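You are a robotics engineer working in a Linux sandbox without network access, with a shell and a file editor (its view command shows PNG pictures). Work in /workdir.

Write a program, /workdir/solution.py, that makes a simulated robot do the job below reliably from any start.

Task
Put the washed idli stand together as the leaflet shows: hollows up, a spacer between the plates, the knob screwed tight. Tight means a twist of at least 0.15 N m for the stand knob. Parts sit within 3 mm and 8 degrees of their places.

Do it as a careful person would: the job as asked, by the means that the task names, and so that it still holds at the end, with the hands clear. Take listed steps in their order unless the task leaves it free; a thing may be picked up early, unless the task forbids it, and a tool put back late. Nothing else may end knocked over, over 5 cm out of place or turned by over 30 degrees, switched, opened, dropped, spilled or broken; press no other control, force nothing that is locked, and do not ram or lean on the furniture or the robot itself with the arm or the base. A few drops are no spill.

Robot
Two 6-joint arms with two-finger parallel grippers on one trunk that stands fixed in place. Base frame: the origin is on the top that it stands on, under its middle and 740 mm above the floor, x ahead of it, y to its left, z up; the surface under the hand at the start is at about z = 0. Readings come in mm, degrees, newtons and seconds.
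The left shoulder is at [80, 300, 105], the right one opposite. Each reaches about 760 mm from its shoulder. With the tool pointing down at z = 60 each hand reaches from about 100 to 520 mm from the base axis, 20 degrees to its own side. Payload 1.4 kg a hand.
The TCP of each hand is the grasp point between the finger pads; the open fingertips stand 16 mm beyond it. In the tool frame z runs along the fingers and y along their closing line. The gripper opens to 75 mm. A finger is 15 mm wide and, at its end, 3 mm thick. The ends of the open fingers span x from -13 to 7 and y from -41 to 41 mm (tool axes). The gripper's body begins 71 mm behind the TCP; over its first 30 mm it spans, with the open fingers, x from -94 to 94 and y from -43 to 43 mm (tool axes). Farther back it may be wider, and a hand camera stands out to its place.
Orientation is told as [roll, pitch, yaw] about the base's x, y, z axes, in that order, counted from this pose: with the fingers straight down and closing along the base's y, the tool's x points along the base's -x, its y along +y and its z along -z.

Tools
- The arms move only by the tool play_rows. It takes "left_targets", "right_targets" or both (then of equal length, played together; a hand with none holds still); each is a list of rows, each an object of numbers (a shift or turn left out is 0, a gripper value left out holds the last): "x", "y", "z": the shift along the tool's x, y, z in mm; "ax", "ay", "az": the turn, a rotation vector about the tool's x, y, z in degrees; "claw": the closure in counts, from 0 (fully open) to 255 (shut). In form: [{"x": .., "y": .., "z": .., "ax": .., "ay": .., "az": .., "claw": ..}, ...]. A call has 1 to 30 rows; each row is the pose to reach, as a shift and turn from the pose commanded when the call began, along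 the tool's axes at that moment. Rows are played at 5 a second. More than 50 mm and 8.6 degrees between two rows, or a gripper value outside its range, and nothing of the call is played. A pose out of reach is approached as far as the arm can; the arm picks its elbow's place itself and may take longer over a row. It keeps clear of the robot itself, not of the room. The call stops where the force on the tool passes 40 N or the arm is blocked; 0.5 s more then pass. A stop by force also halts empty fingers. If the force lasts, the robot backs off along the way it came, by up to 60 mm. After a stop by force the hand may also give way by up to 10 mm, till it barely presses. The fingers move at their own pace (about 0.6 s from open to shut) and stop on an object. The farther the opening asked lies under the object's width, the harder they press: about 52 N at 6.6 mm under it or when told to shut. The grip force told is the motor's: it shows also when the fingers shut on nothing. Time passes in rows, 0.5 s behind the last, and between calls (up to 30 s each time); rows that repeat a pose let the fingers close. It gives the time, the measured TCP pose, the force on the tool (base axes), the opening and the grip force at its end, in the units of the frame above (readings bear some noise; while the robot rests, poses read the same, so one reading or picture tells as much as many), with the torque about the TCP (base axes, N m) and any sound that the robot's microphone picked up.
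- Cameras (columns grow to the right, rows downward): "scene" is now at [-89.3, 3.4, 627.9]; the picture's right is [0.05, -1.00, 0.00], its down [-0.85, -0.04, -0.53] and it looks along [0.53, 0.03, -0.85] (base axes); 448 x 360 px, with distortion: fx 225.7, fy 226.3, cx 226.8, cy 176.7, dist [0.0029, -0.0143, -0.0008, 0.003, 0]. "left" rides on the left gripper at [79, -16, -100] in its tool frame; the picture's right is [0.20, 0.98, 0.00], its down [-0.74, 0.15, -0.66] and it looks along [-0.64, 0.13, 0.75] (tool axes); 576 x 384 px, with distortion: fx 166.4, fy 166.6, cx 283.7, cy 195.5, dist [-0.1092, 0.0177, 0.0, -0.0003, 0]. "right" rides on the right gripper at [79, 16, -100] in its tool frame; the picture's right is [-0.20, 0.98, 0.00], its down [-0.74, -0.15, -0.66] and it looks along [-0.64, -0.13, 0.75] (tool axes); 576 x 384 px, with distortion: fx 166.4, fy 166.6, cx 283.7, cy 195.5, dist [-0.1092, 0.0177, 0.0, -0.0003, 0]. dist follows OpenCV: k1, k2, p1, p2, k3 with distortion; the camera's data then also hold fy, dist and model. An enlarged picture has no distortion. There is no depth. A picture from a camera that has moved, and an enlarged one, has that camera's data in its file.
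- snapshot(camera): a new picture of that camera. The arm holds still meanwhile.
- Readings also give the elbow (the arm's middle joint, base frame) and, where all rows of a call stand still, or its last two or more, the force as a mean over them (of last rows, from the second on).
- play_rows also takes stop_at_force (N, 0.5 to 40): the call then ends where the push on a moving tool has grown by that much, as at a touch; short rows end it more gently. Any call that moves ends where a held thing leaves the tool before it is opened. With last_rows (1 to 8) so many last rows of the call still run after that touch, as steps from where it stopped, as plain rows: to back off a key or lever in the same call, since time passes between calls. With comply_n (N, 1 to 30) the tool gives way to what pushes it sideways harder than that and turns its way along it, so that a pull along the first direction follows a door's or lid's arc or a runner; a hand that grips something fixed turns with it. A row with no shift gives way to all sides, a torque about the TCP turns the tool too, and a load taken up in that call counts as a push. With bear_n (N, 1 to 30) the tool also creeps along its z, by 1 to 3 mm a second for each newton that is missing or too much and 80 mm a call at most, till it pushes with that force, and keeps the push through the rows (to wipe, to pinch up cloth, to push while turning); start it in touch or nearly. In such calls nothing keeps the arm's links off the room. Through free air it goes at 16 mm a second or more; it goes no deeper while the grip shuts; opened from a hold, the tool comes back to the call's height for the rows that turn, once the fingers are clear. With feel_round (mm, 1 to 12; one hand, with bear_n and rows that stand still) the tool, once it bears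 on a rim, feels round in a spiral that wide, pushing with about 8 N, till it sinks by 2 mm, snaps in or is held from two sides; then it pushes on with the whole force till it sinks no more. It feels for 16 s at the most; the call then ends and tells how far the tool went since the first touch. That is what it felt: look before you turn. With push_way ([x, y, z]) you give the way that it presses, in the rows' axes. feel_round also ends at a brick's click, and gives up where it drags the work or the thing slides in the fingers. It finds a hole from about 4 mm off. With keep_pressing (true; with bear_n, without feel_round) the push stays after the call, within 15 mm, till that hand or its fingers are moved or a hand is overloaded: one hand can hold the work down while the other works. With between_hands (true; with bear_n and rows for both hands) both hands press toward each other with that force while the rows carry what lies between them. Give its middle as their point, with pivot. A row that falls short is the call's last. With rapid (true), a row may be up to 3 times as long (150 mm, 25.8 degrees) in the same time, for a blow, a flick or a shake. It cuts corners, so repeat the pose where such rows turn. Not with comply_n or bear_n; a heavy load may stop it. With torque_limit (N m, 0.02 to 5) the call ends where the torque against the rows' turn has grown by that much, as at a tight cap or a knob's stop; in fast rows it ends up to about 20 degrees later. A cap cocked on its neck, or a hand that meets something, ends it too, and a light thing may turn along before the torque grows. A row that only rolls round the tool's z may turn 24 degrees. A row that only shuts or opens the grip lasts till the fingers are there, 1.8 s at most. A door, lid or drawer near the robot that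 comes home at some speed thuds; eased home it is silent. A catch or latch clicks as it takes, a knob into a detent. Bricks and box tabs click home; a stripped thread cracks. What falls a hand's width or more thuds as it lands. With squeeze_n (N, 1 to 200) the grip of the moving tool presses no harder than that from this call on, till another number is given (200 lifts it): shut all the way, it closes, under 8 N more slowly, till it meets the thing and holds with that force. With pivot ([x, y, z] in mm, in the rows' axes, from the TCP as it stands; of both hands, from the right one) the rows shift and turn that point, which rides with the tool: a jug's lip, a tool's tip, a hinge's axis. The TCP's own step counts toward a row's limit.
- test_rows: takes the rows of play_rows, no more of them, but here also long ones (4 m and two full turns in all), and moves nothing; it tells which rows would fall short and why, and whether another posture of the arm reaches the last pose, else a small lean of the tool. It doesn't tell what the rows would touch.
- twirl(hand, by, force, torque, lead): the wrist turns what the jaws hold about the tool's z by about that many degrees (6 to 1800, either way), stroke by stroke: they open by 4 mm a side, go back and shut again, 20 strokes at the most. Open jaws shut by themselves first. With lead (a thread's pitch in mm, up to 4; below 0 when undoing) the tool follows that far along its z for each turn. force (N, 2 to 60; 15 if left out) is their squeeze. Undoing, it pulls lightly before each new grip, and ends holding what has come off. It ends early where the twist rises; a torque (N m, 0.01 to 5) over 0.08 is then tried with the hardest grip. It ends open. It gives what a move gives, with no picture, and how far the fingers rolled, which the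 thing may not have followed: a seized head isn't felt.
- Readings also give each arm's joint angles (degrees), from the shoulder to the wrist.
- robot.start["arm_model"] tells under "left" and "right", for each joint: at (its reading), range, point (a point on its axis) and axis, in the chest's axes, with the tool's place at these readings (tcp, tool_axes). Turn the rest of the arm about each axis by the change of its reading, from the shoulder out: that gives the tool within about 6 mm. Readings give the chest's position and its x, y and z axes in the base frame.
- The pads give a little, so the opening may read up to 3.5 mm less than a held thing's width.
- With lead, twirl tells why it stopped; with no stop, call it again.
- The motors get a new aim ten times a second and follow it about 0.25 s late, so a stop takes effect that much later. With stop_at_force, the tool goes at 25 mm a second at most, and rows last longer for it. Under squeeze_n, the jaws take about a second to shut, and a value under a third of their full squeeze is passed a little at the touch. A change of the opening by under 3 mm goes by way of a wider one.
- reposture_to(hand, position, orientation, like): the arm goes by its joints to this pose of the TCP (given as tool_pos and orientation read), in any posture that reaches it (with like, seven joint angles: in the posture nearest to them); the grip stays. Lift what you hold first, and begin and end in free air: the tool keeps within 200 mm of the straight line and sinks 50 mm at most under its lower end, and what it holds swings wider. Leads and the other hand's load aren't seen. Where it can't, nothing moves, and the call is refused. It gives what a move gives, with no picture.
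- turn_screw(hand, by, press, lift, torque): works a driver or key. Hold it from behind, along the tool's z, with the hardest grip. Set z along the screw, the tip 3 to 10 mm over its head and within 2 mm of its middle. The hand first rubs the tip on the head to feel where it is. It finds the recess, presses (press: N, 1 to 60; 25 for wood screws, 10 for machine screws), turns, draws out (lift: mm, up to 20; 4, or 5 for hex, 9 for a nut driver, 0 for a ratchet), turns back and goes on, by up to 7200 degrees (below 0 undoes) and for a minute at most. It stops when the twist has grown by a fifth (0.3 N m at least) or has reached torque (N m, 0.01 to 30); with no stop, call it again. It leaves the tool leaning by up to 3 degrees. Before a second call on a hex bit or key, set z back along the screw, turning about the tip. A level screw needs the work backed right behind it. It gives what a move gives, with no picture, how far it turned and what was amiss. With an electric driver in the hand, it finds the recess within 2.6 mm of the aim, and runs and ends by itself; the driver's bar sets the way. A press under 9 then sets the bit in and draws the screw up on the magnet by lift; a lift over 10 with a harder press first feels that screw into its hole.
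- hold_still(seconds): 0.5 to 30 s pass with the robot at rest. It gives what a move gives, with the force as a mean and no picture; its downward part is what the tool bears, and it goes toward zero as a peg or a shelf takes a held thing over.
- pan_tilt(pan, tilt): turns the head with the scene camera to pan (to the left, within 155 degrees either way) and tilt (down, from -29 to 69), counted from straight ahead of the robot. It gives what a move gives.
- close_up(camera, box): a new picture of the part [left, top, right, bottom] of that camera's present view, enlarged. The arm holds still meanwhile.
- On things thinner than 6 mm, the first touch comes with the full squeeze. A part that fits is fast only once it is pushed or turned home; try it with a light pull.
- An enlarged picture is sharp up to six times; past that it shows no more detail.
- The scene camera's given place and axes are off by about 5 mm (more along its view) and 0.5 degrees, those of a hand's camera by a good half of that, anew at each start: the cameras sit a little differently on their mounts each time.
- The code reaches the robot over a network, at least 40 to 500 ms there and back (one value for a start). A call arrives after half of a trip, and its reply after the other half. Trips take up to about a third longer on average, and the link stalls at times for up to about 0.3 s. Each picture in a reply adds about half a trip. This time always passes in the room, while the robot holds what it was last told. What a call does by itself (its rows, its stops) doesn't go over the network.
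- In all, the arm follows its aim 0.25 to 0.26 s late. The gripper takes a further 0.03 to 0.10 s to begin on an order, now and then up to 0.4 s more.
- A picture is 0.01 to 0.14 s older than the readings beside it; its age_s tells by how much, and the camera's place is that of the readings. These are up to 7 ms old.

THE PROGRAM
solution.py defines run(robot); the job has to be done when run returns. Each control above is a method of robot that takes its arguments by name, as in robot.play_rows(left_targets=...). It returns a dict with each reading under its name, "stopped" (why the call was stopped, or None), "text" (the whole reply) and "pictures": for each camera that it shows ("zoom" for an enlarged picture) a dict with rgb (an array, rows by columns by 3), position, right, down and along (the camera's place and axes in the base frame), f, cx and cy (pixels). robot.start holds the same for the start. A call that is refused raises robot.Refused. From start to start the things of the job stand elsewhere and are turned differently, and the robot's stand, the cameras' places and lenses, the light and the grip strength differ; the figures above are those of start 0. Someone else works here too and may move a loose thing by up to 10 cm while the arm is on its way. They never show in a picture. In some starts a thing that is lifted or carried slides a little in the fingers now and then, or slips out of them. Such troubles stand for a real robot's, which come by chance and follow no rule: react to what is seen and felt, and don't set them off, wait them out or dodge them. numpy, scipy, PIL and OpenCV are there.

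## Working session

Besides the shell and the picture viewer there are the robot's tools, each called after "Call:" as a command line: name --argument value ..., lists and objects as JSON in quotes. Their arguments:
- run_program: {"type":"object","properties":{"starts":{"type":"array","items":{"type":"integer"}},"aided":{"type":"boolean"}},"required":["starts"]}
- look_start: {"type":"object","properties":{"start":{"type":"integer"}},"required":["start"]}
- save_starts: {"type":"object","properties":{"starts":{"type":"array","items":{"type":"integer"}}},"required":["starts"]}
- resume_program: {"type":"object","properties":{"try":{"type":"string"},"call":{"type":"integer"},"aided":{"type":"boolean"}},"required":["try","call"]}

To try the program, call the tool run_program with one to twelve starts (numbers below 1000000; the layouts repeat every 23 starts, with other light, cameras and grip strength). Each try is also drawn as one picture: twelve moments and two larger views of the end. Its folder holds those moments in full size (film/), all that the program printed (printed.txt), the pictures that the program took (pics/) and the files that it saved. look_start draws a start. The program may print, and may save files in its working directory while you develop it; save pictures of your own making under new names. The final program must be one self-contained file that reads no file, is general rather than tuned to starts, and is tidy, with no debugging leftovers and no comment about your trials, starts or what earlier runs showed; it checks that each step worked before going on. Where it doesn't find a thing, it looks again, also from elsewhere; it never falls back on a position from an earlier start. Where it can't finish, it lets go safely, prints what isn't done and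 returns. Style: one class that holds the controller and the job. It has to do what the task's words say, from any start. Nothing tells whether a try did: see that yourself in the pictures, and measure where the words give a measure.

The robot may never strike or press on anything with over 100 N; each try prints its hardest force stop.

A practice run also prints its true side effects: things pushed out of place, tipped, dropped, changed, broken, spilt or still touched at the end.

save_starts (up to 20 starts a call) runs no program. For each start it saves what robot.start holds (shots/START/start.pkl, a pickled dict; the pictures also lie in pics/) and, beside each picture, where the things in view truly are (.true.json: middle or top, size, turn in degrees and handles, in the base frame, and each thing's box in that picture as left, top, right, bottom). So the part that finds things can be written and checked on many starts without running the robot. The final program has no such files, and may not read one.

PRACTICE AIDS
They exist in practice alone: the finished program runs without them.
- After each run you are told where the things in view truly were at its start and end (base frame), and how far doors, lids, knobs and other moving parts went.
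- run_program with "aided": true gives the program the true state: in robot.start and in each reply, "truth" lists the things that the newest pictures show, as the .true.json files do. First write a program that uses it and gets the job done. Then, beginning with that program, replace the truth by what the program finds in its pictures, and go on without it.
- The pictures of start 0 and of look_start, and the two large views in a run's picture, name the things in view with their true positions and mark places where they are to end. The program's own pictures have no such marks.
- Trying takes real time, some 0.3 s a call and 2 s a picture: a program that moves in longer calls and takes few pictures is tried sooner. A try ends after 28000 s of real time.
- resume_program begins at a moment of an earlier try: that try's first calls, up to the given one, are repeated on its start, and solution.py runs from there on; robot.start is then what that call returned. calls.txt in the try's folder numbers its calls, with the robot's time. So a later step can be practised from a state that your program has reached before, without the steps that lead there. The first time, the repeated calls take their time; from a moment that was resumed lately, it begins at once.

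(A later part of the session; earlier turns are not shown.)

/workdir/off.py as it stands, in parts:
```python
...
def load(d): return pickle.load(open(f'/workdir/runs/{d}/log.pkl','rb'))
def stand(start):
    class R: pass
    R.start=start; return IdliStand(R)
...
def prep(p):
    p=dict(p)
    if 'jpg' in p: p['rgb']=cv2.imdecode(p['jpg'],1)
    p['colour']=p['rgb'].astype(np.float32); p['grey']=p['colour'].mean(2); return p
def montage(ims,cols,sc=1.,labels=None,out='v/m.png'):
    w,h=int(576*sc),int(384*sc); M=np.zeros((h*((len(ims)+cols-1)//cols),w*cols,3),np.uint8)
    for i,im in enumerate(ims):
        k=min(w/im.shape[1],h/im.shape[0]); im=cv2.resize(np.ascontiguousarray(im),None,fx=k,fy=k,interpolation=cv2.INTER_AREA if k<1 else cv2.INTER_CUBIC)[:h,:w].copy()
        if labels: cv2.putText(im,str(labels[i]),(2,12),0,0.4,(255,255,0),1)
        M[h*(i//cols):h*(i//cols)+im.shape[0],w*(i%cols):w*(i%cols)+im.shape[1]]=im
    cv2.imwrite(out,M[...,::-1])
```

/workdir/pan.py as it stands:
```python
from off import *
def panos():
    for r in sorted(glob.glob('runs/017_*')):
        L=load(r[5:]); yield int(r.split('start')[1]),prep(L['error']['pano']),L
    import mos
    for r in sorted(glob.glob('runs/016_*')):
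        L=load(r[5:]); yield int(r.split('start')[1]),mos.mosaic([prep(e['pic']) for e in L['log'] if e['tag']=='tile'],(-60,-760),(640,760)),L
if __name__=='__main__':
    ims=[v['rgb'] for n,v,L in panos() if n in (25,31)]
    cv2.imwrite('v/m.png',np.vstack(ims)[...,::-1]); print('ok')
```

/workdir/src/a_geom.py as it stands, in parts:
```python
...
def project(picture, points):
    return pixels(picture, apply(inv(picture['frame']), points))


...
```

```bash
cd /workdir && cat src/h_carry.py src/i_screw.py src/j_job.py src/run.py src/dev.py dbg.py build.sh off.py
```

```text
    # ---- carrying parts ----

    def reach(self, hand, goal, **options):
        stopped = self.line(hand, goal, **options)
        if stopped:
            raise Mishap(f'the {hand} hand was stopped: {stopped}')

    def fly(self, hand, goal):
        joints = self.solve(hand, goal, spare=0.5)
        if joints is None:
            raise Mishap(f'the {hand} arm cannot reach where it should')
        self.travel(hand, joints)

    def holds(self, hand, kind):
        return -2.5 < self.reading[hand + '_opening'] - WIDTH[kind] < 3

    def carried(self, hand):
        """The pose of the part in the hand."""
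        return self.tool(hand) @ self.held[hand][1]

    def bring(self, hand, goal):
        """The tool's pose that has the part in the hand at goal."""
        return goal @ inv(self.held[hand][1])

    def pick(self, hand, kind, part, grip):
        """Takes a loose part and lifts it."""
        self.park(other_hand(hand))
        self.claw(hand, WIDTH[kind] + 14)
        self.fly(hand, shifted(part @ grip, 40 * UP))
        seen = self.see(kind, hand, part)
        if seen is None or np.abs(gap(seen, part) / [1, 1, 1, 1.5, 1.5, 1.5]).max() > 7:
            raise Mishap(f'the {kind} is no longer where it was')
        goal = seen @ grip
        self.reach(hand, shifted(goal, 18 * UP))
        self.settle(hand, shifted(goal, 16 * UP), within=1.2, tries=2)
        self.reach(hand, shifted(goal, 2 * UP), stride=5, stop_at_force=14)
        self.settle(hand, goal, within=1.0, tries=3)
        seen = self.see(kind, hand, seen)
        if seen is None or np.abs(gap(seen @ grip, self.tool(hand)) / [1, 1, 1, 2, 2, 2]).max() > 4:
            raise Mishap(f'the {kind} is not between the fingers')
        self.claw(hand, 0, squeeze_n=200)
        if not self.holds(hand, kind):
            raise Mishap(f'the fingers missed the {kind}')
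        self.held[hand], self.origin = (kind, inv(self.tool(hand)) @ seen), seen
        self.loose[kind] = [other for other in self.loose[kind] if other is not part]
        self.reach(hand, shifted(goal, (self.lift_for(kind, part) - 5) * UP))
        self.check_grip(hand)

    def check_grip(self, hand):
        """Makes sure that the part is still held, and measures how it sits in the fingers."""
        kind = self.held[hand][0]
        if not self.holds(hand, kind):
            raise Mishap(f'the {kind} slipped out of the fingers')
        for camera in ('scene', hand) if kind == 'plate' else (hand,):
            seen = self.see(kind, camera, self.carried(hand), held=True)
            if seen is not None:
                self.held[hand] = kind, inv(self.tool(hand)) @ seen
                return
        raise Mishap(f'the {kind} cannot be made out in the fingers')

    def approach(self, hand, kind):
        """Carries the held part over the rod, making sure that the stand is still there. Returns the part's seat."""
        looked_from_afar = None
        for _ in range(4):
            seat = self.aim(hand, self.seat(kind), staggered=kind == 'plate' and bool(self.stack))
            self.fly(hand, self.bring(hand, pose(self.foot + (ROD_TOP + HOVER + BELOW[kind]) * UP, seat[:3, :3])))
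            sightings = filter(is_found, map(self.see_stand, (hand, 'scene')))
            if any(apart(seen[:3, 3], self.foot) < 5 for seen in sightings):
                return seat
            if looked_from_afar is not None and apart(looked_from_afar, self.foot) < 3:
                return seat
            looked_from_afar = self.foot
            self.park(hand)
            if not self.locate_stand('scene'):
                self.take_stock()
            self.check_grip(hand)
        raise Mishap('the stand is no longer where it was')

    def thread(self, hand, kind, seat):
        """Lowers the bore of the held part onto the rod's tip, trying a little to each side if it stays on top."""
        def over(height):
            return self.bring(hand, pose(self.foot + aside + (ROD_TOP + MOUTH[kind] + height) * UP, seat[:3, :3]))

        for ahead, sideways in ((0, 0), (0, 0), (2.5, 0), (-2.5, 0), (0, 2.5), (0, -2.5)):
            across = self.tool(hand)[:3, 1] * [1, 1, 0]
            aside = ahead * np.cross(across, UP) + sideways * across
            self.check_grip(hand)
            self.settle(hand, over(7), within=1.5, tries=2)
            if kind != 'plate' and not self.locate_stand(hand):
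                self.locate_stand('scene')
            self.check_grip(hand)
            self.settle(hand, over(3), within=0.7)
            for height in (-1, -5, -9):
                self.reach(hand, over(height), stride=2)
            self.check_grip(hand)
            if self.carried(hand)[2, 3] < self.foot[2] + ROD_TOP + MOUTH[kind] - 4:
                return
            self.reach(hand, over(14), stride=5)
        raise Mishap(f'the {kind} does not go onto the rod')

    def lower(self, hand, kind, target, rise):
        """Brings the held part straight down to target, lets go of it and lifts the hand by rise."""
        def level(height):
            return self.bring(hand, shifted(target, height * UP))

        way = self.carried(hand)[2, 3] - target[2, 3]
        for height in np.linspace(way, 5, int(way / 20) + 2)[1:] if way > 7 else ():
            self.reach(hand, level(height), stride=6)
        if kind == 'plate' or not self.on_rod(target):
            self.check_grip(hand)
        self.settle(hand, level(0.5), within=1.2, tries=3)
        if not self.holds(hand, kind) or np.linalg.norm(gap(target, self.carried(hand))[:3]) > 6:
            raise Mishap(f'the {kind} does not get down to its place')
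        self.claw(hand, WIDTH[kind] + 14)
        self.held[hand] = None
        self.line(hand, shifted(self.tool(hand), rise * UP))

    def set_down(self, hand, target):
        """Sets the held part down on the counter or a tray."""
        kind = self.held[hand][0]
        self.fly(hand, self.bring(hand, shifted(target, 35 * UP)))
        self.lower(hand, kind, target, rise=35)

    def seated(self, kind):
        """Looks whether the next part is in its place on the stand, and if so counts it as placed."""
        seat = self.seat(kind)
        seen = self.see(kind, 'scene', seat, least=0.33)
        if seen is None or abs(seen[2, 3] - seat[2, 3]) > 2.5 or apart(seen[:3, 3], self.foot) > (25 if kind == 'plate' else 5):
            return False
        if kind == 'plate' and (slope(seen) > 4 or self.stack and abs(yaw_of(inv(seat) @ seen)) > 5):
            return False
        self.stack.append(seen)
        if kind == 'plate':
            self.place_stand(seen)
        return True

    # ---- screwing the knob ----

    def wrench(self, heading, tilt, lower=0.0):
        """The tool's pose that has the knob on the rod between the fingers."""
        axes = attitude(heading, tilt)
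        return pose(self.foot + (self.stack[-1][2, 3] + HOLD['knob'] - lower) * UP - axes @ PAD, axes)

    def plan_strokes(self):
        """The hand and its tilt for turning the knob, and the headings at which a stroke begins and ends."""
        options, obstacles = [], self.obstacles([self.foot])
        for hand, tilt in product(HANDS, (22, 30, 38)):
            middle, hull = self.bearing(hand, self.foot), self.hull(hand, 50)
            ends = []
            for way in (1, -1):
                headings = middle + way * np.arange(0, 63, 6.2)
                ends.append([middle, *takewhile(
                    lambda heading: self.ease(hand, self.wrench(heading, tilt), 14, hull, obstacles) > -np.inf, headings)][-1])
            options.append((ends[0] - ends[1] - tilt - apart(self.foot, self.links[hand]['point'][0]) / 10, hand, tilt, *ends))
        _, hand, tilt, first, last = max(options)
        if first - last < 25:
            raise Unfinished('no arm has room to turn the knob')
        return hand, tilt, first, last

    def locate_knob(self, hand):
        """Measures the stand's place and the knob's height. Returns how far the stand has turned since the last look."""
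        before = self.top_plate()
        picture = self.look(hand, apply(before, ring(80)))
        plates = [plate for plate in self.find_plates(picture, before, 30) if abs(plate[2, 3] - self.top_deck()) < 7]
        if not plates:
            raise Mishap('the stand is no longer where it was')
        self.place_stand(plates[0])
        near = pose(self.foot + self.stack[-1][2, 3] * UP)
        knob, quality = self.fit_shape(picture, 'knob', near, np.array([0.3, 0.3, 2, 0.1, 0.1, 0.1]))
        if quality > 0.3:
            self.stack[-1] = shifted(knob, -self.foot[2] * UP)
        return abs(yaw_of(inv(before) @ plates[0]))

    def arc(self, hand, tilt, start, end, lower=0.0):
        """Postures that swing the hand about the rod from one heading to another."""
        count = int(abs(end - start) / 7.5) + 1
        postures = [self.joints(hand)]
        for part in np.arange(1, count + 1) / count:
            postures.append(self.solve(hand, self.wrench(start + (end - start) * part, tilt, lower * part), postures[-1], -1))
            if postures[-1] is None:
                raise Mishap(f'the {hand} arm cannot follow the knob')
        return postures[1:]

    def heading(self, hand, near):
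        across = self.tool(hand)[:3, 1]
        return near + wrap(np.degrees(np.arctan2(-across[0], across[1])) - near, 360)

    def grasp_knob(self, hand, tilt, heading, squeeze):
        """Swings the open fingers round to this heading, centres them on the knob and shuts them."""
        self.claw(hand, WIDTH['knob'] + 13)
        if self.play(hand, self.arc(hand, tilt, self.heading(hand, heading), heading)):
            raise Mishap(f'the {hand} hand was stopped at the knob')
        self.locate_knob(hand)
        self.settle(hand, self.wrench(heading, tilt), within=1.0, tries=3)
        self.claw(hand, 0, squeeze_n=squeeze)
        if not self.holds(hand, 'knob'):
            raise Mishap('the fingers missed the knob')

    def tighten(self, hand, tilt, first, last, press):
        """Twists the knob while pressing the stand onto the counter. Returns the twist reached, in N m."""
        def pressed(joints, force):
            torques = np.degrees(self.jacobian(hand, joints)[2]) / 1000 * -force
            return joints + np.degrees(torques / STIFFNESS)

        self.grasp_knob(hand, tilt, first, 200)
        postures = [self.joints(hand), *self.arc(hand, tilt, first, last)]
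        loaded = [pressed(postures[0], force) for force in np.linspace(0, press, 7)]
        stopped = self.play(hand, loaded[1:])
        idle, twist, followed, joints = self.reading[hand + '_torque'][2], 0.0, 0.0, postures[0]
        for ahead in postures[1:]:
            if stopped or twist > TWIST or followed > 4:
                break
            stopped = self.play(hand, [pressed(ahead, press)] * 2, since=pressed(joints, press))
            joints = ahead
            twist = max(twist, self.reading[hand + '_torque'][2] - idle)
            followed += self.locate_knob(hand)
        if not stopped:
            self.play(hand, [pressed(joints, force) for force in np.linspace(press, 0, 5)[1:]], since=pressed(joints, press))
        self.claw(hand, WIDTH['knob'] + 13)
        return twist

    def screw(self):
        """Runs the knob down the thread, stroke by stroke with a light grip, and tightens it."""
        hand, tilt, first, last = self.plan_strokes()
        self.park(other_hand(hand))
        self.claw(hand, WIDTH['knob'] + 13)
        middle = float(np.clip(self.bearing(hand, self.foot), last + 28, max(first - 28, last + 28)))
        self.fly(hand, shifted(self.wrench(middle, tilt), 28 * UP))
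        self.locate_knob(hand)
        self.reach(hand, self.wrench(middle, tilt), stride=5, stop_at_force=14)
        presses = [15, 15, 20, 20, 26, 26]
        for _ in range(int(4500 / (first - last))):
            self.grasp_knob(hand, tilt, first, 12)
            play = self.stack[-1][2, 3] - self.top_deck() - BELOW['knob']
            sink = PITCH * (first - last) / 360 + (3 if play > KNOB_PLAY - 1 else 0)
            stopped = self.play(hand, self.arc(hand, tilt, first, last, sink), torque_limit=0.12)
            followed = self.locate_knob(hand)
            if (stopped or followed > 12) and play < 2.5:
                if not presses:
                    break
                if self.tighten(hand, tilt, min(first, middle + 28), max(last, middle - 28), presses.pop(0)) > 0.22:
                    self.line(hand, shifted(self.tool(hand), 25 * UP))
                    return
        raise Unfinished('the knob does not get tight')

    # ---- the job ----

    def take_stock(self):
        """Finds the stand and every part that is not on it yet."""
        self.survey()
        self.search()
        for hand in HANDS:
            self.park(hand)
        if self.foot is None:
            raise Mishap('the stand cannot be found')

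    def prepare(self):
        """Surveys the counter and calibrates both arms on the plates."""
        self.survey()
        if not self.loose['plate']:
            raise Mishap('no plate can be found')
        for hand in HANDS:
            fitted = self.calibrate(hand)
            self.park(hand)
            seen = [self.see_plate('scene', plate) for plate in self.loose['plate']]
            if not fitted or any(now is None or np.abs(gap(now, plate)).max() > 2 for now, plate in zip(seen, self.loose['plate'])):
                raise Mishap(f'the {hand} arm could not be calibrated')
        self.search()

    def fetch(self, kind):
        """Picks up a part of this kind with a hand that can bring it to the stand. Returns the hand."""
        def urgency(part):
            return -round(part[2, 3] / 30), is_upright(kind, part), apart(part[:3, 3], self.foot)

        for _ in range(5):
            for hand in HANDS:
                self.park(hand)
            if self.foot is None or not self.loose[kind] or not self.locate_stand('scene'):
                self.take_stock()
            seat, staggered = self.seat(kind), kind == 'plate' and bool(self.stack)
            for part in sorted(self.loose[kind], key=urgency):
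                if is_upright(kind, part):
                    (_, grip), hand = max(((self.plan(hand, kind, part, seat, staggered), hand) for hand in HANDS),
                                          key=lambda option: option[0][0])
                    if grip is not None:
                        self.pick(hand, kind, part, grip)
                        return hand
                move = self.plan_relay(kind, part) if is_upright(kind, part) else self.plan_righting(kind, part)
                if move is not None:
                    self.shift(kind, part, *move)
                    break
            else:
                raise Mishap(f'no {kind} is found within reach')
        raise Mishap(f'the {kind} cannot be brought into a good grip')

    def shift(self, kind, part, hand, grip, target):
        """Moves a loose part to a handier place and looks how it has come to rest."""
        self.pick(hand, kind, part, grip)
        target = self.aim(hand, target)
        self.set_down(hand, target)
        self.park(hand)
        standing = pose(target[:3, 3] * [1, 1, 0] + (self.floor(target[:3, 3]) + BELOW[kind]) * UP)
        seen = self.see(kind, 'scene', standing, least=None if kind == 'plate' else SURE[kind] + 0.15)
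        if seen is None:
            self.take_stock()
        else:
            self.loose[kind].append(seen)

    def add(self, kind):
        """Puts the next part onto the stand."""
        hand = self.fetch(kind)
        seat = self.approach(hand, kind)
        self.thread(hand, kind, seat)
        seat = pose(self.seat(kind)[:3, 3], seat[:3, :3])
        self.lower(hand, kind, seat, rise=30 if kind == 'plate' else ROD_TOP + 12 - seat[2, 3] + BELOW[kind])
        self.park(hand)
        if not self.seated(kind):
            raise Mishap(f'the {kind} is not in its place')

    def let_go(self):
        """Puts back what a hand still holds, and takes both hands clear."""
        for hand in HANDS:
            if self.held[hand] is not None and self.holds(hand, self.held[hand][0]):
                kind, part = self.held[hand][0], self.carried(hand)
                self.line(hand, shifted(self.tool(hand), max(0.0, self.lift_for(kind, part)) * UP))
                with suppress(Mishap):
                    self.set_down(hand, self.origin)
            self.held[hand] = None
            if np.abs(self.joints(hand) - PARK).max() > 5:
                self.claw(hand, self.reading[hand + '_opening'] + 12)
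                self.line(hand, shifted(self.tool(hand), np.clip(150 - self.tool(hand)[2, 3], 20, 45) * UP))
                with suppress(Mishap):
                    self.park(hand)

    def persist(self, step, *arguments):
        """Does a step; after a mishap it takes stock and tries anew, unless the step turns out to be done."""
        for attempt in range(ATTEMPTS):
            try:
                if attempt and step != self.prepare:
                    if step == self.add and self.foot is not None and self.seated(*arguments):
                        return
                    self.take_stock()
                return step(*arguments)
            except Mishap as mishap:
                trouble = mishap
                print(f'Trying again: {mishap}.')
                self.let_go()
        raise Unfinished(trouble)

    def run(self):
        try:
            self.persist(self.prepare)
            for kind in ORDER:
                self.persist(self.add, kind)
            self.persist(self.screw)
            for hand in HANDS:
                self.park(hand)
            print('The idli stand is put together and its knob is tight.')
        except (Unfinished, self.robot.Refused) as trouble:
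            self.let_go()
            left = ', '.join(ORDER[len(self.stack):]) or 'nothing'
            print(f'Not done: {trouble}. Still to go on the stand: {left}. The knob is not known to be tight.')


def run(robot):
    IdliStand(robot).run()
import pickle, traceback
np.set_printoptions(precision=1,suppress=True,linewidth=170)
class Dev(IdliStand):
    log=[]; calls=[]; notes=[]; tag=''; truth=None; states={}
    def say(self,*a): self.notes.append('%d %.0fs '%(self.robot._n,self.reading['time'])+' '.join(str(x) for x in a))
    def enlarge(self,name,box):
        p=super().enlarge(name,box)
        q={k:v for k,v in p.items() if k not in('colour','grey','rgb')}; q['jpg']=cv2.imencode('.jpg',p['rgb'],[cv2.IMWRITE_JPEG_QUALITY,93])[1]
        self.log.append(dict(tag=self.tag,cam=name,n=self.robot._n,pic=q,truth=self.truth,tool={h:self.tool(h) for h in HANDS},held=dict(self.held),foot=self.foot,stack=list(self.stack)))
        return p
    def call(self,control,**k):
        r=super().call(control,**k); self.truth=r.get('truth',self.truth)
        self.calls.append((self.robot._n,control,{a:b for a,b in k.items() if 'targets' not in a},{a:b for a,b in r.items() if a not in('pictures','truth','text')}))
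        if r['stopped']: self.say('  STOP',control,r['stopped'])
        snd=[l for l in r['text'].split('\n') if 'sound' in l or 'heard' in l or 'microphone' in l]
        if snd: self.say('  SND',snd)
        return r
    def see(self,kind,camera,near,held=False,least=None):
        self.tag=kind+(':held' if held else ''); self.q=None; r=super().see(kind,camera,near,held,least); self.log[-1].update(near=near,seen=r); self.tag=''
        self.say('    see',kind,camera,'held' if held else '',near[:3,3],'->',None if r is None else gap(r,near),'' if self.q is None else 'q%.2f'%self.q); return r
    def find_shape(self,*a,**k):
        r=super().find_shape(*a,**k); self.q=r[1]; return r
    def locate_knob(self,h):
        self.tag='screw'; r=super().locate_knob(h); self.tag=''
        self.say('    knob play %.1f turned %.1f'%(self.stack[-1][2,3]-self.top_deck()-19.5,r),self.foot,'F',self.reading[h+'_ft_force'],'T',self.reading[h+'_torque'],'op',self.reading[h+'_opening']); return r
    def save(self):
        pickle.dump(dict(log=self.log,start=self.robot.start,error=self.error,calls=self.calls,states=self.states,head_error=self.head_error),open('log.pkl','wb')); open('notes.txt','w').write('\n'.join(self.notes)+'\n')
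def brief(x):
    if isinstance(x,np.ndarray) and x.shape==(4,4): return '%s/%.0f'%(x[:3,3],slope(x))
    if isinstance(x,(tuple,list)): return '('+' '.join(brief(y) for y in x)+')'
    return '%.2f'%x if isinstance(x,float) else str(x)
def traced(name):
    def f(self,*a,**k):
        self.say(name,*map(brief,a))
        if name in('add','screw'): self.states[self.robot._n]={k:pickle.loads(pickle.dumps(getattr(self,k))) for k in('loose','foot','stack','bounds','head_error','error')}
        try: r=getattr(IdliStand,name)(self,*a,**k)
        except Unfinished as e:
            if not hasattr(e,'said'): e.said=1; self.say('!!',name,e)
            raise
        if name in('survey','search'): self.say('  =',self.foot,{k:brief(v) for k,v in self.loose.items()},[brief(b[0]) for b in self.bounds])
        elif r is not None: self.say('  =',name,brief(r))
        return r
    setattr(Dev,name,f)
for name in 'survey search inspect calibrate add pick approach thread lower set_down shift seated let_go screw tighten plan_strokes peer'.split(): traced(name)
def run(robot):
    s=Dev(robot)
    try: s.run()
    except Exception: s.say(traceback.format_exc()); raise
    finally: s.save()
#!/bin/sh
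cd /workdir; if [ -n "$1" ]; then cat src/[a-z]_*.py src/dev.py "$1" > solution.py; else cat src/[a-z]_*.py src/run.py > solution.py; fi; python3 -m py_compile solution.py
import sys,pickle,glob,json,time,numpy as np
exec(''.join(open(f).read() for f in sorted(glob.glob('/workdir/src/[a-z]_*.py'))))
np.set_printoptions(precision=2,suppress=True,linewidth=190)
def load(d): return pickle.load(open(f'/workdir/runs/{d}/log.pkl','rb'))
def stand(start):
    class R: pass
    R.start=start; return IdliStand(R)
def shot(n):
    st=pickle.load(open(f'/workdir/shots/{n}/start.pkl','rb')); T={}
    for f in glob.glob(f'/workdir/shots/{n}/pics/*.true.json'):
        for t in json.load(open(f))['things']: T[tuple(t['centre'])]=t
    return st,list(T.values())
def prep(p):
    p=dict(p)
    if 'jpg' in p: p['rgb']=cv2.imdecode(p['jpg'],1)
    p['colour']=p['rgb'].astype(np.float32); p['grey']=p['colour'].mean(2); return p
def montage(ims,cols,sc=1.,labels=None,out='v/m.png'):
    w,h=int(576*sc),int(384*sc); M=np.zeros((h*((len(ims)+cols-1)//cols),w*cols,3),np.uint8)
    for i,im in enumerate(ims):
        k=min(w/im.shape[1],h/im.shape[0]); im=cv2.resize(np.ascontiguousarray(im),None,fx=k,fy=k,interpolation=cv2.INTER_AREA if k<1 else cv2.INTER_CUBIC)[:h,:w].copy()
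        if labels: cv2.putText(im,str(labels[i]),(2,12),0,0.4,(255,255,0),1)
        M[h*(i//cols):h*(i//cols)+im.shape[0],w*(i%cols):w*(i%cols)+im.shape[1]]=im
    cv2.imwrite(out,M[...,::-1])
```

```bash
cd /workdir && ls runs/018_start47; grep -n "" runs/018_start47/notes.txt | awk 'NR>150' | cut -c1-190 | head -120
```

```text
calls.txt
film
film.png
log.pkl
notes.txt
pics
printed.txt
solution.py
151:352 435s inspect spacer [ 581.4 -538.8    9. ]/90
152:352 435s peer [ 581.4 -538.8    9. ] 200
153:353 442s   = peer right
154:354 442s inspect spacer [ 601.1 -481.2    9. ]/90
155:354 442s peer [ 601.1 -481.2    9. ] 200
156:355 445s   = peer right
157:356 445s peer [ 320. -200.    0.] 260
158:357 449s   = peer right
159:361 449s inspect spacer [ 416.  -254.7   16. ]/0
160:361 449s peer [ 416.  -254.7   16. ] 200
161:362 455s   = peer right
162:363 455s inspect spacer [ 443.4 -215.4   13. ]/90
163:363 455s peer [ 443.4 -215.4   13. ] 200
164:364 457s   = peer right
165:365 457s peer [ 100. -110.    0.] 260
166:366 462s   = peer right
167:370 462s peer [ 60. 480.   0.] 260
168:372 475s   = peer left
169:376 475s peer [260. 560.   0.] 260
170:376 475s peer [460. 420.   0.] 260
171:376 475s !! peer the left arm finds no clear way
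172:376 475s let_go
173:379 487s seated spacer
174:380 487s     see spacer scene  [305.4 -80.9  98.4] -> None q0.26
175:380 487s   = seated False
176:380 487s survey
177:403 487s     see knob scene  [ 440.6 -260.4   23.5] -> [ 0.1  0.9 -0.1 -0.  -0.  -0. ] q0.91
178:403 487s   = [305.4 -80.9  -0.3] {'plate': '([446.7 321.3  17.8]/0)', 'spacer': '()', 'knob': '([ 440.7 -259.5   23.4]/0)'} ['[ 168.  -647.5    0. ]/0', '[220.  541.8   0. ]/0', '[550.5 
179:403 487s search
180:403 487s inspect spacer [ -47.  -605.1   12. ]/0
181:403 487s peer [ -47.  -605.1   12. ] 200
182:404 530s   = peer right
183:405 530s peer [ 118.5 -416.1    0. ] 260
184:406 533s   = peer right
185:410 533s inspect spacer [  81.6 -367.1   12. ]/0
186:410 533s peer [  81.6 -367.1   12. ] 200
187:411 540s   = peer right
188:412 540s peer [115.6 417.5   0. ] 260
189:412 540s peer [ 433.3 -104.3    0. ] 260
190:412 540s peer [  60. -480.    0.] 260
191:413 542s   = peer right
192:417 542s peer [ 260. -560.    0.] 260
193:418 549s   = peer right
194:422 549s peer [ 460. -420.    0.] 260
195:423 556s   = peer right
196:427 556s inspect spacer [ 583.4 -538.8    9. ]/90
197:427 556s peer [ 583.4 -538.8    9. ] 200
198:428 563s   = peer right
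199:429 563s inspect spacer [ 603.1 -481.2    9. ]/90
200:429 563s peer [ 603.1 -481.2    9. ] 200
201:430 566s   = peer right
202:431 566s peer [ 320. -200.    0.] 260
203:432 569s   = peer right
204:436 569s inspect spacer [ 441.4 -213.4   13. ]/90
205:436 569s peer [ 441.4 -213.4   13. ] 200
206:437 576s   = peer right
207:438 576s peer [ 100. -110.    0.] 260
208:439 581s   = peer right
209:443 581s peer [ 60. 480.   0.] 260
210:445 595s   = peer left
211:449 595s peer [260. 560.   0.] 260
212:449 595s peer [460. 420.   0.] 260
213:449 595s !! peer the left arm finds no clear way
214:449 595s let_go
215:452 607s seated spacer
216:453 607s     see spacer scene  [305.4 -80.9  98.4] -> None q0.26
217:453 607s   = seated False
218:453 607s survey
219:476 607s     see knob scene  [ 440.6 -260.4   23.5] -> [ 0.1  0.9 -0.1  0.   0.   0. ] q0.91
220:476 607s   = [305.4 -80.9  -0.3] {'plate': '([446.7 321.3  17.8]/0)', 'spacer': '()', 'knob': '([ 440.7 -259.5   23.4]/0)'} ['[ 192.  -647.5    0. ]/0', '[220.  541.8   0. ]/0', '[550.5 
221:476 607s search
222:476 607s inspect spacer [ -49.  -599.1   12. ]/0
223:476 607s peer [ -49.  -599.1   12. ] 200
224:477 650s   = peer right
225:478 650s peer [ 118.5 -416.1    0. ] 260
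226:479 653s   = peer right
227:483 653s inspect spacer [  81.6 -367.1   12. ]/0
228:483 653s peer [  81.6 -367.1   12. ] 200
229:484 659s   = peer right
230:485 659s peer [115.6 417.5   0. ] 260
231:485 659s peer [ 433.3 -104.3    0. ] 260
232:485 659s peer [  60. -480.    0.] 260
233:486 662s   = peer right
234:490 662s peer [ 260. -560.    0.] 260
235:491 668s   = peer right
236:495 668s peer [ 460. -420.    0.] 260
237:496 675s   = peer right
238:500 675s inspect spacer [ 581.4 -536.8    9. ]/90
239:500 675s peer [ 581.4 -536.8    9. ] 200
240:501 682s   = peer right
241:502 682s inspect spacer [ 601.1 -479.2    9. ]/90
242:502 682s peer [ 601.1 -479.2    9. ] 200
243:503 684s   = peer right
244:504 684s peer [ 320. -200.    0.] 260
245:505 688s   = peer right
246:509 688s inspect spacer [ 416.  -254.6   16. ]/0
247:509 688s peer [ 416.  -254.6   16. ] 200
248:510 694s   = peer right
249:511 694s inspect spacer [ 443.4 -213.4   13. ]/90
250:511 694s peer [ 443.4 -213.4   13. ] 200
251:512 697s   = peer right
252:513 697s peer [ 100. -110.    0.] 260
253:514 702s   = peer right
254:518 702s peer [ 60. 480.   0.] 260
255:520 716s   = peer left
256:524 716s peer [260. 560.   0.] 260
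257:524 716s peer [460. 420.   0.] 260
258:524 716s !! peer the left arm finds no clear way
259:524 716s let_go
260:527 728s seated spacer
261:528 728s     see spacer scene  [305.4 -80.9  98.4] -> None q0.26
262:528 728s   = seated False
263:528 728s survey
264:551 728s     see knob scene  [ 440.6 -260.4   23.5] -> [ 0.1  0.9 -0.1  0.   0.   0. ] q0.91
265:551 728s   = [305.4 -80.9  -0.3] {'plate': '([446.7 321.3  17.8]/0)', 'spacer': '()', 'knob': '([ 440.7 -259.5   23.4]/0)'} ['[ 168. -649.    0.]/0', '[228.  541.8   0. ]/0', '[550.5 -78
266:551 728s search
267:551 728s inspect spacer [ -47.  -603.1   12. ]/0
268:551 728s peer [ -47.  -603.1   12. ] 200
269:552 770s   = peer right
270:553 770s inspect spacer [131. 413.   9.]/90
```

```bash
cd /workdir && sed -n 1,128p runs/018_start47/notes.txt | cut -c1-170
```

```text
1 0s survey
23 8s     see foot scene  [302.3 -82.    0. ] -> [-0.3  0.5  0.1 -0.  -0.   0. ] q0.94
24 8s     see knob scene  [ 441.  -259.6   23.5] -> [-0.3  0.2 -0.1 -0.  -0.  -0. ] q0.91
25 8s     see spacer scene  [214.6 387.3  16. ] -> [ 0.1  0.4  0.   0.  -0.   0. ] q0.97
26 8s     see spacer scene  [ 204.6 -488.1   16. ] -> [ 0.  -0.3  0.  -0.  -0.   0. ] q0.97
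27 8s     see spacer scene  [247.6  84.6  12. ] -> [ 0.4  0.4  0.  -0.   0.   0. ] q0.96
27 8s   = [302.1 -81.5   0.1] {'plate': '([ 258.  -304.    17.7]/0 [446.7 321.3  17.8]/0 [287.7 211.7  16.7]/0 [ 423.7 -405.3   17.7]/0)', 'spacer': '([214.6 387.7  16. ]
27 8s calibrate left
48 61s   = calibrate True
53 67s calibrate right
72 102s   = calibrate True
77 107s search
77 107s   = [302.1 -81.5   0.1] {'plate': '([ 258.  -304.    17.7]/0 [446.7 321.3  17.8]/0 [287.7 211.7  16.7]/0 [ 423.7 -405.3   17.7]/0)', 'spacer': '([214.6 387.7  16.
77 107s add plate
78 107s     see foot scene  [302.1 -81.5   0.1] -> [-0.1  0.   0.1 -0.  -0.   0. ] q0.94
78 107s pick right plate [ 258.  -304.    17.7]/0 [-39.2 -67.4  18.8]/166
81 119s     see plate right  [ 258.  -304.    17.7] -> [-0.3 -0.6  0.2  0.1  0.  -0. ] 
86 124s     see plate right  [ 257.7 -304.6   17.9] -> [ 0.4  0.1  0.1 -0.  -0.1  0. ] 
89 126s     see plate scene held [ 255.5 -304.    49.1] -> [-4.7 -0.4 -1.7 -0.6 -0.   3.9] 
89 126s approach right plate
91 130s     see foot right  [302.  -81.5   0.2] -> None q0.34
92 130s     see foot scene  [302.  -81.5   0.2] -> [-0.4  0.   0.1 -0.  -0.  -0. ] q0.65
92 130s   = approach [302.  -81.5  32.9]/0
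92 130s thread right plate [302.  -81.5  32.9]/0
93 130s     see plate scene held [303.1 -84.3 157. ] -> [ 0.9 -1.9 -0.3 -0.6 -0.  -0.1] 
95 132s     see plate scene held [302.  -82.4 140.5] -> [-0.6  0.2 -0.6 -0.3 -0.1  0.2] 
104 139s     see plate scene held [301.9 -82.2 124.5] -> [-0.5  0.4  0.  -0.1 -0.   0.1] 
104 139s lower right plate [302.  -81.5  32.9]/0
110 146s     see plate scene held [302.2 -81.   37.9] -> [ 0.7 -0.3 -0.4  0.1 -0.2  0. ] 
114 153s seated plate
115 153s     see plate scene  [302.  -81.5  32.9] -> [  0.9   0.1  -0.3  -0.    0.1 -30.2] 
115 153s   = seated True
115 153s add spacer
116 153s     see plate scene  [302.9 -81.4  32.6] -> [ 0.2  0.1 -0.2  0.  -0.1  0. ] 
116 153s pick right spacer [ 204.6 -488.3   16. ]/0 [-1.3  1.5 16.9]/158
119 159s     see spacer right  [ 204.6 -488.3   16. ] -> [ 0.2 -2.5  0.2 -0.  -0.  -0. ] q0.78
127 166s     see spacer right  [ 204.9 -490.8   16.2] -> [ 1.1 -0.7  0.4 -0.  -0.  -0. ] q0.97
130 168s     see spacer right held [ 203.9 -490.2   47.9] -> [-0.6 -0.2  0.8  0.2 -0.2  0. ] q0.82
130 168s approach right spacer
132 173s     see plate right  [303.  -81.3  32.4] -> [-1.5  2.4  1.1  0.4  0.   0.1] 
132 173s   = approach [303.  -81.3  44.4]/0
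132 173s thread right spacer [303.  -81.3  44.4]/0
133 173s     see spacer right held [302.7 -81.5 156.4] -> [-0.7 -0.5 -0.   0.6 -0.4  0.1] q0.76
136 175s     see plate right  [303.  -81.3  32.4] -> [-1.5  3.3  0.6  0.8  0.3 -0.1] 
137 175s     see spacer right held [302.9 -81.  149.8] -> [-0.4  0.1  0.2  0.2 -0.2  0. ] q0.75
146 184s     see spacer right held [300.9 -78.8 136.1] -> [ 0.1 -0.3 -0.  -0.1 -0.2  0.1] q0.72
146 184s lower right spacer [301.5 -77.9  45. ]/0
157 200s seated spacer
158 200s     see spacer scene  [301.5 -77.9  45. ] -> [-1.  -2.2  0.   0.   0.   0. ] q0.41
158 200s   = seated True
158 200s add plate
159 200s     see plate scene  [301.5 -77.9  33. ] -> [ 4.1 -2.7 -0.7 -0.8 -0.3  0.6] 
159 200s pick left plate [287.7 211.7  16.7]/0 [-28.4  72.7  18.6]/158
162 211s     see plate left  [287.7 211.7  16.7] -> [-0.6 -0.  -0.2  0.1  0.1  0.1] 
168 216s     see plate left  [287.  211.6  16.5] -> [ 0.2  0.3  0.5 -0.1 -0.   0.1] 
171 218s     see plate scene held [283.6 213.1  46.7] -> [ 7.4  3.3  0.8 -0.8 -0.5  5.9] 
171 218s approach left plate
173 222s     see plate left  [305.6 -80.6  32.3] -> [-1.  -0.8  0.6 -0.2 -0.  -0.1] 
173 222s   = approach [305.6 -80.6  59.3]/0
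173 222s thread left plate [305.6 -80.6  59.3]/0
174 222s     see plate scene held [307.4 -78.4 161.6] -> [ 0.8 -0.2 -0.   0.2  0.1  0.3] 
177 225s     see plate scene held [305.4 -81.3 141.2] -> [-1.4 -0.6 -0.5  0.   0.1 -0.3] 
184 231s     see plate scene held [305.  -81.  121.8] -> [ 0.5  0.5  0.8 -0.3  0.5  0.2] 
184 231s lower left plate [305.6 -80.6  59.3]/0
189 236s     see plate scene held [306.  -80.9  63.6] -> [-0.4  0.1  0.2 -0.1 -0.2 -0. ] 
195 245s seated plate
196 245s     see plate scene  [305.6 -80.6  59.3] -> [ 0.1  0.  -0.4 -0.  -0.1 -0.2] 
196 245s   = seated True
196 245s add spacer
197 245s     see plate scene  [305.7 -80.6  58.9] -> [-0.  0.  0.  0.  0. -0.] 
197 245s pick left spacer [214.6 387.7  16. ]/0 [-1.  -1.7 16.9]/158
200 252s     see spacer left  [214.6 387.7  16. ] -> [-0.5  0.5 -0.   0.  -0.  -0. ] q0.73
206 257s     see spacer left  [214.2 388.2  16. ] -> [ 0.7 -0.1 -0.2  0.   0.   0. ] q0.94
209 259s     see spacer left held [214.4 387.6  50.5] -> [-0.7  0.4 -0.1  0.4  0.4 -0. ] q0.76
209 259s approach left spacer
211 264s     see plate left  [305.7 -80.6  58.9] -> [-1.9 -0.7  1.5 -0.1  0.1 -0.2] 
211 264s   = approach [305.7 -80.6  70.9]/0
211 264s thread left spacer [305.7 -80.6  70.9]/0
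212 264s     see spacer left held [306.2 -79.3 157.7] -> [-0.2 -0.1  0.4 -0.3  0.  -0. ] q0.78
215 266s     see plate left  [305.7 -80.6  58.9] -> [-1.4 -0.9  1.6 -0.3  0.1 -0.1] 
216 266s     see spacer left held [304.9 -81.5 148.1] -> [ 0.2  0.4 -0.6 -0.1 -0.  -0. ] q0.76
221 271s     see spacer left held [305.  -80.9 133.3] -> [ 1.4 -3.  -1.6 -0.5 -0.4  0.1] q0.77
221 271s lower left spacer [304.3 -81.5  72.6]/0
230 286s seated spacer
231 286s     see spacer scene  [304.3 -81.5  72.6] -> [-1.3  0.9  0.   0.   0.   0. ] q0.48
231 286s   = seated True
231 286s add plate
232 286s     see plate scene  [304.3 -81.5  60.6] -> [ 1.   0.8 -0.9  0.3  0.1  0.1] 
232 286s pick right plate [ 423.7 -405.3   17.7]/0 [-26.9 -73.2  18.8]/166
235 293s     see plate right  [ 423.7 -405.3   17.7] -> [ 0.2 -1.1  0.1 -0.1 -0.1 -0.1] 
242 299s     see plate right  [ 423.9 -406.4   17.8] -> [ 0.2  1.5  0.1 -0.1  0.   0.2] 
245 301s     see plate scene held [ 418.4 -404.6   44.8] -> [ 5.7 -8.5  0.3  0.5 -0.8 -7.3] 
245 301s approach right plate
247 306s     see plate right  [305.3 -80.7  59.7] -> None 
248 306s     see plate scene  [305.3 -80.7  59.7] -> [-0.3  0.3  0.   0.2  0.2  0.2] 
248 306s   = approach [305.3 -80.7  86.7]/0
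248 306s thread right plate [305.3 -80.7  86.7]/0
249 306s     see plate scene held [308.5 -83.9 156.6] -> [ 0.1 -1.2 -0.9 -0.5 -0.4  0.1] 
251 308s     see plate scene held [304.9 -80.8 140.7] -> [-0.2  0.9 -0.6 -0.1 -0.   0. ] 
258 314s     see plate scene held [305.3 -80.3 125.9] -> [ 0.3 -0.7  0.5 -0.  -0.1 -0.1] 
258 314s lower right plate [305.3 -80.7  86.7]/0
261 316s     see plate scene held [305.5 -81.   92.9] -> [-0.1  0.2 -0.1  0.1  0.1  0.1] 
265 324s seated plate
266 324s     see plate scene  [305.3 -80.7  86.7] -> [ 0.1 -0.3 -0.3  0.   0.1  0.2] 
266 324s   = seated True
266 324s add spacer
267 324s     see plate scene  [305.4 -80.9  86.4] -> [ 0. -0. -0.  0. -0. -0.] 
267 324s pick left spacer [247.9  85.   12. ]/0 [-1.3  1.5 16.9]/158
270 331s     see spacer left  [247.9  85.   12. ] -> [-0.8  0.4  0.1 -0.  -0.  -0. ] q0.75
276 336s     see spacer left  [247.2  85.4  12.2] -> [ 1.1  0.6 -0.1 -0.  -0.   0. ] q0.89
279 338s     see spacer left held [247.3  85.9  44.6] -> [-0.4 -0.8  0.1 -0.8 -0.4 -0. ] q0.74
279 338s approach left spacer
281 341s     see plate left  [305.4 -80.9  86.4] -> [-0.9 -0.5  0.7 -0.3 -0.1 -0.1] 
281 341s   = approach [305.4 -80.9  98.4]/0
281 341s thread left spacer [305.4 -80.9  98.4]/0
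282 341s     see spacer left held [306.7 -80.6 160.9] -> [-0.6 -0.3 -0.5  0.6 -0.2 -0. ] q0.74
285 343s     see plate left  [305.4 -80.9  86.4] -> [ 0.6 -1.7  3.  -0.7 -0.5  0. ] 
286 343s     see spacer left held [304.6 -81.6 149.7] -> [ 1.4  0.3  1.2  0.1 -0.1 -0. ] q0.74
295 352s     see spacer left held [305.7 -81.9 136.1] -> [-1.1  0.1 -1.2 -0.   0.2 -0. ] q0.77
295 352s lower left spacer [306.  -82.6 101.5]/0
303 364s seated spacer
304 364s     see spacer scene  [306.  -82.6 101.5] -> None q0.30
304 364s   = seated False
304 364s !! add the spacer is not in its place
304 364s let_go
304 364s seated spacer
305 364s     see spacer scene  [306.  -82.6 101.5] -> None q0.31
305 364s   = seated False
```

```bash
cd /workdir && cat t5.py | head -40; cat > t20.py <<'E'
from off import *
from t5 import draw
ims=[];labs=[]
for r in ('018_start46','018_start47','018_start48'):
    L=load(r); s=stand(L['start'])
    c=0
    for e in L['log']:
        if e['tag']=='spacer' and e['cam']=='scene' and e['near'][2,3]>35 and c<4:
            p=prep(e['pic']); c+=1
            ctr=project(p,e['near'][:3,3]); x,y=int(ctr[0]),int(ctr[1])
            im=p['rgb'][max(0,y-110):y+70,max(0,x-135):x+135]
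            ims.append(im); labs.append('%s %d'%(r[-2:],e['n']))
montage(ims,4,0.6,labs)
E
OMP_NUM_THREADS=1 python3 t20.py
```

```text
from pan import *
def draw(s,p,kind,F,size=None):
    im=p['rgb'].copy(); pts,n,sh=s.outline(p,kind,F); P=project(p,apply(F,pts)); c=project(p,F[:3,3]); sc=s.scale(p,F); r=(size or {'foot':75,'spacer':24,'knob':34}[kind])*sc; k=100/r
    im=cv2.warpAffine(im,np.array([[k,0,100-k*c[0]],[0,k,100-k*c[1]]]),(200,200),flags=cv2.INTER_CUBIC)
    for q in (P-c)*k+100: cv2.circle(im,(int(q[0]*16),int(q[1]*16)),10,(255,0,0),-1,cv2.LINE_AA,4)
    return im
def grid(ims,labs,n=9,out='v/m.png'):
    M=np.zeros((200*((len(ims)+n-1)//n),200*n,3),np.uint8)
    for k,im in enumerate(ims):
        cv2.putText(im,str(labs[k]),(2,12),0,0.4,(255,255,0),1); M[200*(k//n):200*(k//n+1),200*(k%n):200*(k%n+1)]=im
    cv2.imwrite(out,M[...,::-1])
if __name__=='__main__':
  for n,v,L in panos():
    if n>27: break
    s=stand(L['start']); T=L['error']['T']; t0=time.time()
    pl=s.find_plates(v,pose([300,0,17.7]),800); print(n,'plates',len(pl),'%.1fs'%(time.time()-t0))
    for kind,z in (('foot',0),('knob',23.5),('spacer',14)):
        t0=time.time(); c=[]
        for x in range(10,600,48):
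            for y in range(-720,740,48): c.append(s.match(v,kind,pose([x,y,z]),24))
        c.sort(key=lambda e:-e[1]); out=[]
        for F,sc in c:
            if all(apart(F[:3,3],G[:3,3])>15 for G,_ in out): out.append((F,sc))
            if len(out)>=(6 if kind=='spacer' else 3): break
        tr=[t['centre'] for t in T if kind in t['name']]
        print('  ',kind,'%.1fs'%(time.time()-t0),[('%.2f'%sc,'T' if min(apart(F[:3,3],t) for t in tr)<15 else (int(F[0,3]),int(F[1,3]))) for F,sc in out])
```

View /workdir/v/m.png

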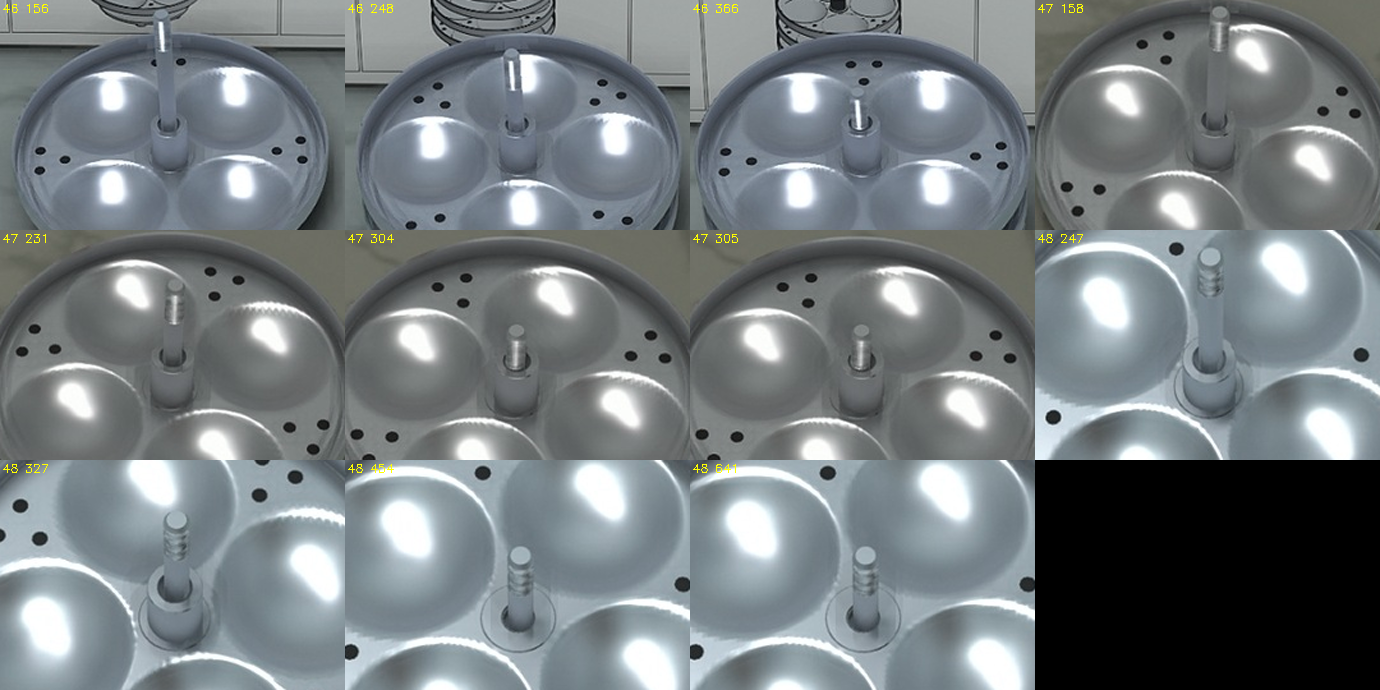

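```bash
cd /workdir && grep -v "    see\|= peer\| peer \[.*200" runs/018_start48/notes.txt | cut -c1-200 | awk 'NR<=105' 
```

```text
1 0s survey
26 8s   = [156.5  14.9   0. ] {'plate': '([218.7 260.5  17.7]/0 [ 235.2 -263.3   17.6]/0 [386.2 359.5  17.7]/0 [ 394.5 -373.8   17.9]/0)', 'spacer': '([279.   97.4  12. ]/0 [183.6 524.   12. ]/0)', 'k
26 8s calibrate left
45 74s   = calibrate True
50 80s calibrate right
69 123s   = calibrate True
74 130s search
74 130s inspect spacer [ 128.3 -414.6    9. ]/90
76 166s inspect spacer [129.5 420.4   9. ]/90
79 177s inspect spacer [271.2 223.1   9. ]/90
81 182s peer [ 118.3 -416.2    0. ] 260
87 192s inspect spacer [ 121.3 -425.3    9. ]/90
89 200s peer [119.2 415.7   0. ] 260
89 200s peer [286.3  21.1   0. ] 260
95 210s inspect spacer [407.7 -95.8   9. ]/90
98 224s peer [  60. -480.    0.] 260
103 231s inspect spacer [ 123.2 -421.     9. ]/90
105 240s peer [ 260. -560.    0.] 260
105 240s peer [ 460. -420.    0.] 260
110 244s inspect spacer [ 591.  -473.1    9. ]/90
112 252s inspect spacer [ 581.4 -536.8    9. ]/90
112 252s inspect spacer [ 326.7 -439.4   13. ]/90
119 260s inspect spacer [ 239.1 -207.1   12. ]/0
121 268s inspect spacer [ 299.2 -238.9   12. ]/0
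123 271s inspect spacer [ 273.  -303.1   12. ]/0
125 274s peer [ 100. -110.    0.] 260
130 279s inspect spacer [173.2 -19.    9. ]/90
132 286s peer [ 60. 480.   0.] 260
138 297s peer [260. 560.   0.] 260
138 297s peer [460. 420.   0.] 260
143 307s inspect spacer [591.  473.1   9. ]/90
145 315s inspect spacer [386.8 296.7  13. ]/90
147 319s inspect spacer [580.9 525.1   9. ]/90
152 323s inspect spacer [235.1 203.   12. ]/0
154 331s inspect spacer [218.9 217.1   9. ]/90
156 334s inspect spacer [267.  259.1   9. ]/90
158 337s peer [100. 110.   0.] 260
163 341s   = [156.5  14.9   0. ] {'plate': '([218.7 260.5  17.7]/0 [ 235.2 -263.3   17.6]/0 [386.2 359.5  17.7]/0 [ 394.5 -373.8   17.9]/0)', 'spacer': '([279.   97.4  12. ]/0 [183.6 524.   12. ]/0)',
163 341s add plate
165 352s pick left plate [218.7 260.5  17.7]/0 [26.5 73.4 18.8]/166
177 375s approach left plate
187 391s   = approach [156.5  14.9  32.7]/0
187 391s thread left plate [156.5  14.9  32.7]/0
199 405s lower left plate [156.5  14.9  32.7]/0
209 422s seated plate
210 422s   = seated True
210 422s add spacer
211 422s pick left spacer [279.   97.4  12. ]/0 [-1.5  1.3 16.9]/158
222 440s approach left spacer
224 444s   = approach [156.1  15.6  45.1]/0
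224 444s thread left spacer [156.1  15.6  45.1]/0
235 455s lower left spacer [156.2  15.9  44.8]/0
246 476s seated spacer
247 476s   = seated True
247 476s add plate
248 476s pick right plate [ 235.2 -263.3   17.6]/0 [ 38.8 -67.7  18.8]/166
259 499s approach right plate
269 516s   = approach [156.2  15.7  60.1]/0
269 516s thread right plate [156.2  15.7  60.1]/0
280 528s lower right plate [156.2  15.7  60.1]/0
290 546s seated plate
291 546s   = seated True
291 546s add spacer
292 546s pick left spacer [183.6 524.   12. ]/0 [-0.  -2.  16.9]/158
306 566s approach left spacer
308 572s   = approach [156.1  15.9  71.4]/0
308 572s thread left spacer [156.1  15.9  71.4]/0
317 582s lower left spacer [156.   16.2  71.7]/0
326 599s seated spacer
327 599s   = seated True
327 599s add plate
328 599s pick left plate [386.2 359.5  17.7]/0 [26.5 73.4 18.8]/166
339 617s approach left plate
349 635s   = approach [156.1  15.9  86.4]/0
349 635s thread left plate [156.1  15.9  86.4]/0
357 644s lower left plate [156.1  15.9  86.4]/0
364 657s seated plate
365 657s   = seated True
365 657s add spacer
365 657s survey
383 657s   = [156.4  15.8   0. ] {'plate': '([ 394.6 -373.8   17.9]/0)', 'spacer': '()', 'knob': '([ 419.9 -229.3   23.4]/0)'} ['[ 398.8 -593.3    0. ]/0', '[216. 598.   0.]/0', '[496.9 -39.7   0. ]/3
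383 657s search
383 657s inspect spacer [ 129.  -415.1    9. ]/90
385 706s inspect spacer [191.   99.1   9. ]/90
385 706s inspect spacer [219. -47.   9.]/90
385 706s peer [ 118.3 -416.2    0. ] 260
390 710s inspect spacer [ 121.3 -425.3    9. ]/90
392 718s peer [119.2 415.7   0. ] 260
392 718s peer [286.2  22.5   0. ] 260
398 728s inspect spacer [409.6 -98.4   9. ]/90
401 742s inspect spacer [173.1  34.5  87.7]/90
404 752s inspect spacer [219.   -0.4   9. ]/90
404 752s peer [  60. -480.    0.] 260
410 762s inspect spacer [ 123.2 -418.9    9. ]/90
412 771s peer [ 260. -560.    0.] 260
412 771s peer [ 460. -420.    0.] 260
417 776s inspect spacer [ 593.  -473.1    9. ]/90
419 784s inspect spacer [ 575.3 -529.2    9. ]/90
424 789s peer [ 100. -110.    0.] 260
429 798s peer [ 60. 480.   0.] 260
435 814s peer [260. 560.   0.] 260
435 814s peer [460. 420.   0.] 260
440 824s inspect spacer [593. 469.   9.]/90
442 832s inspect spacer [573.3 523.1   9. ]/90
447 837s peer [100. 110.   0.] 260
```

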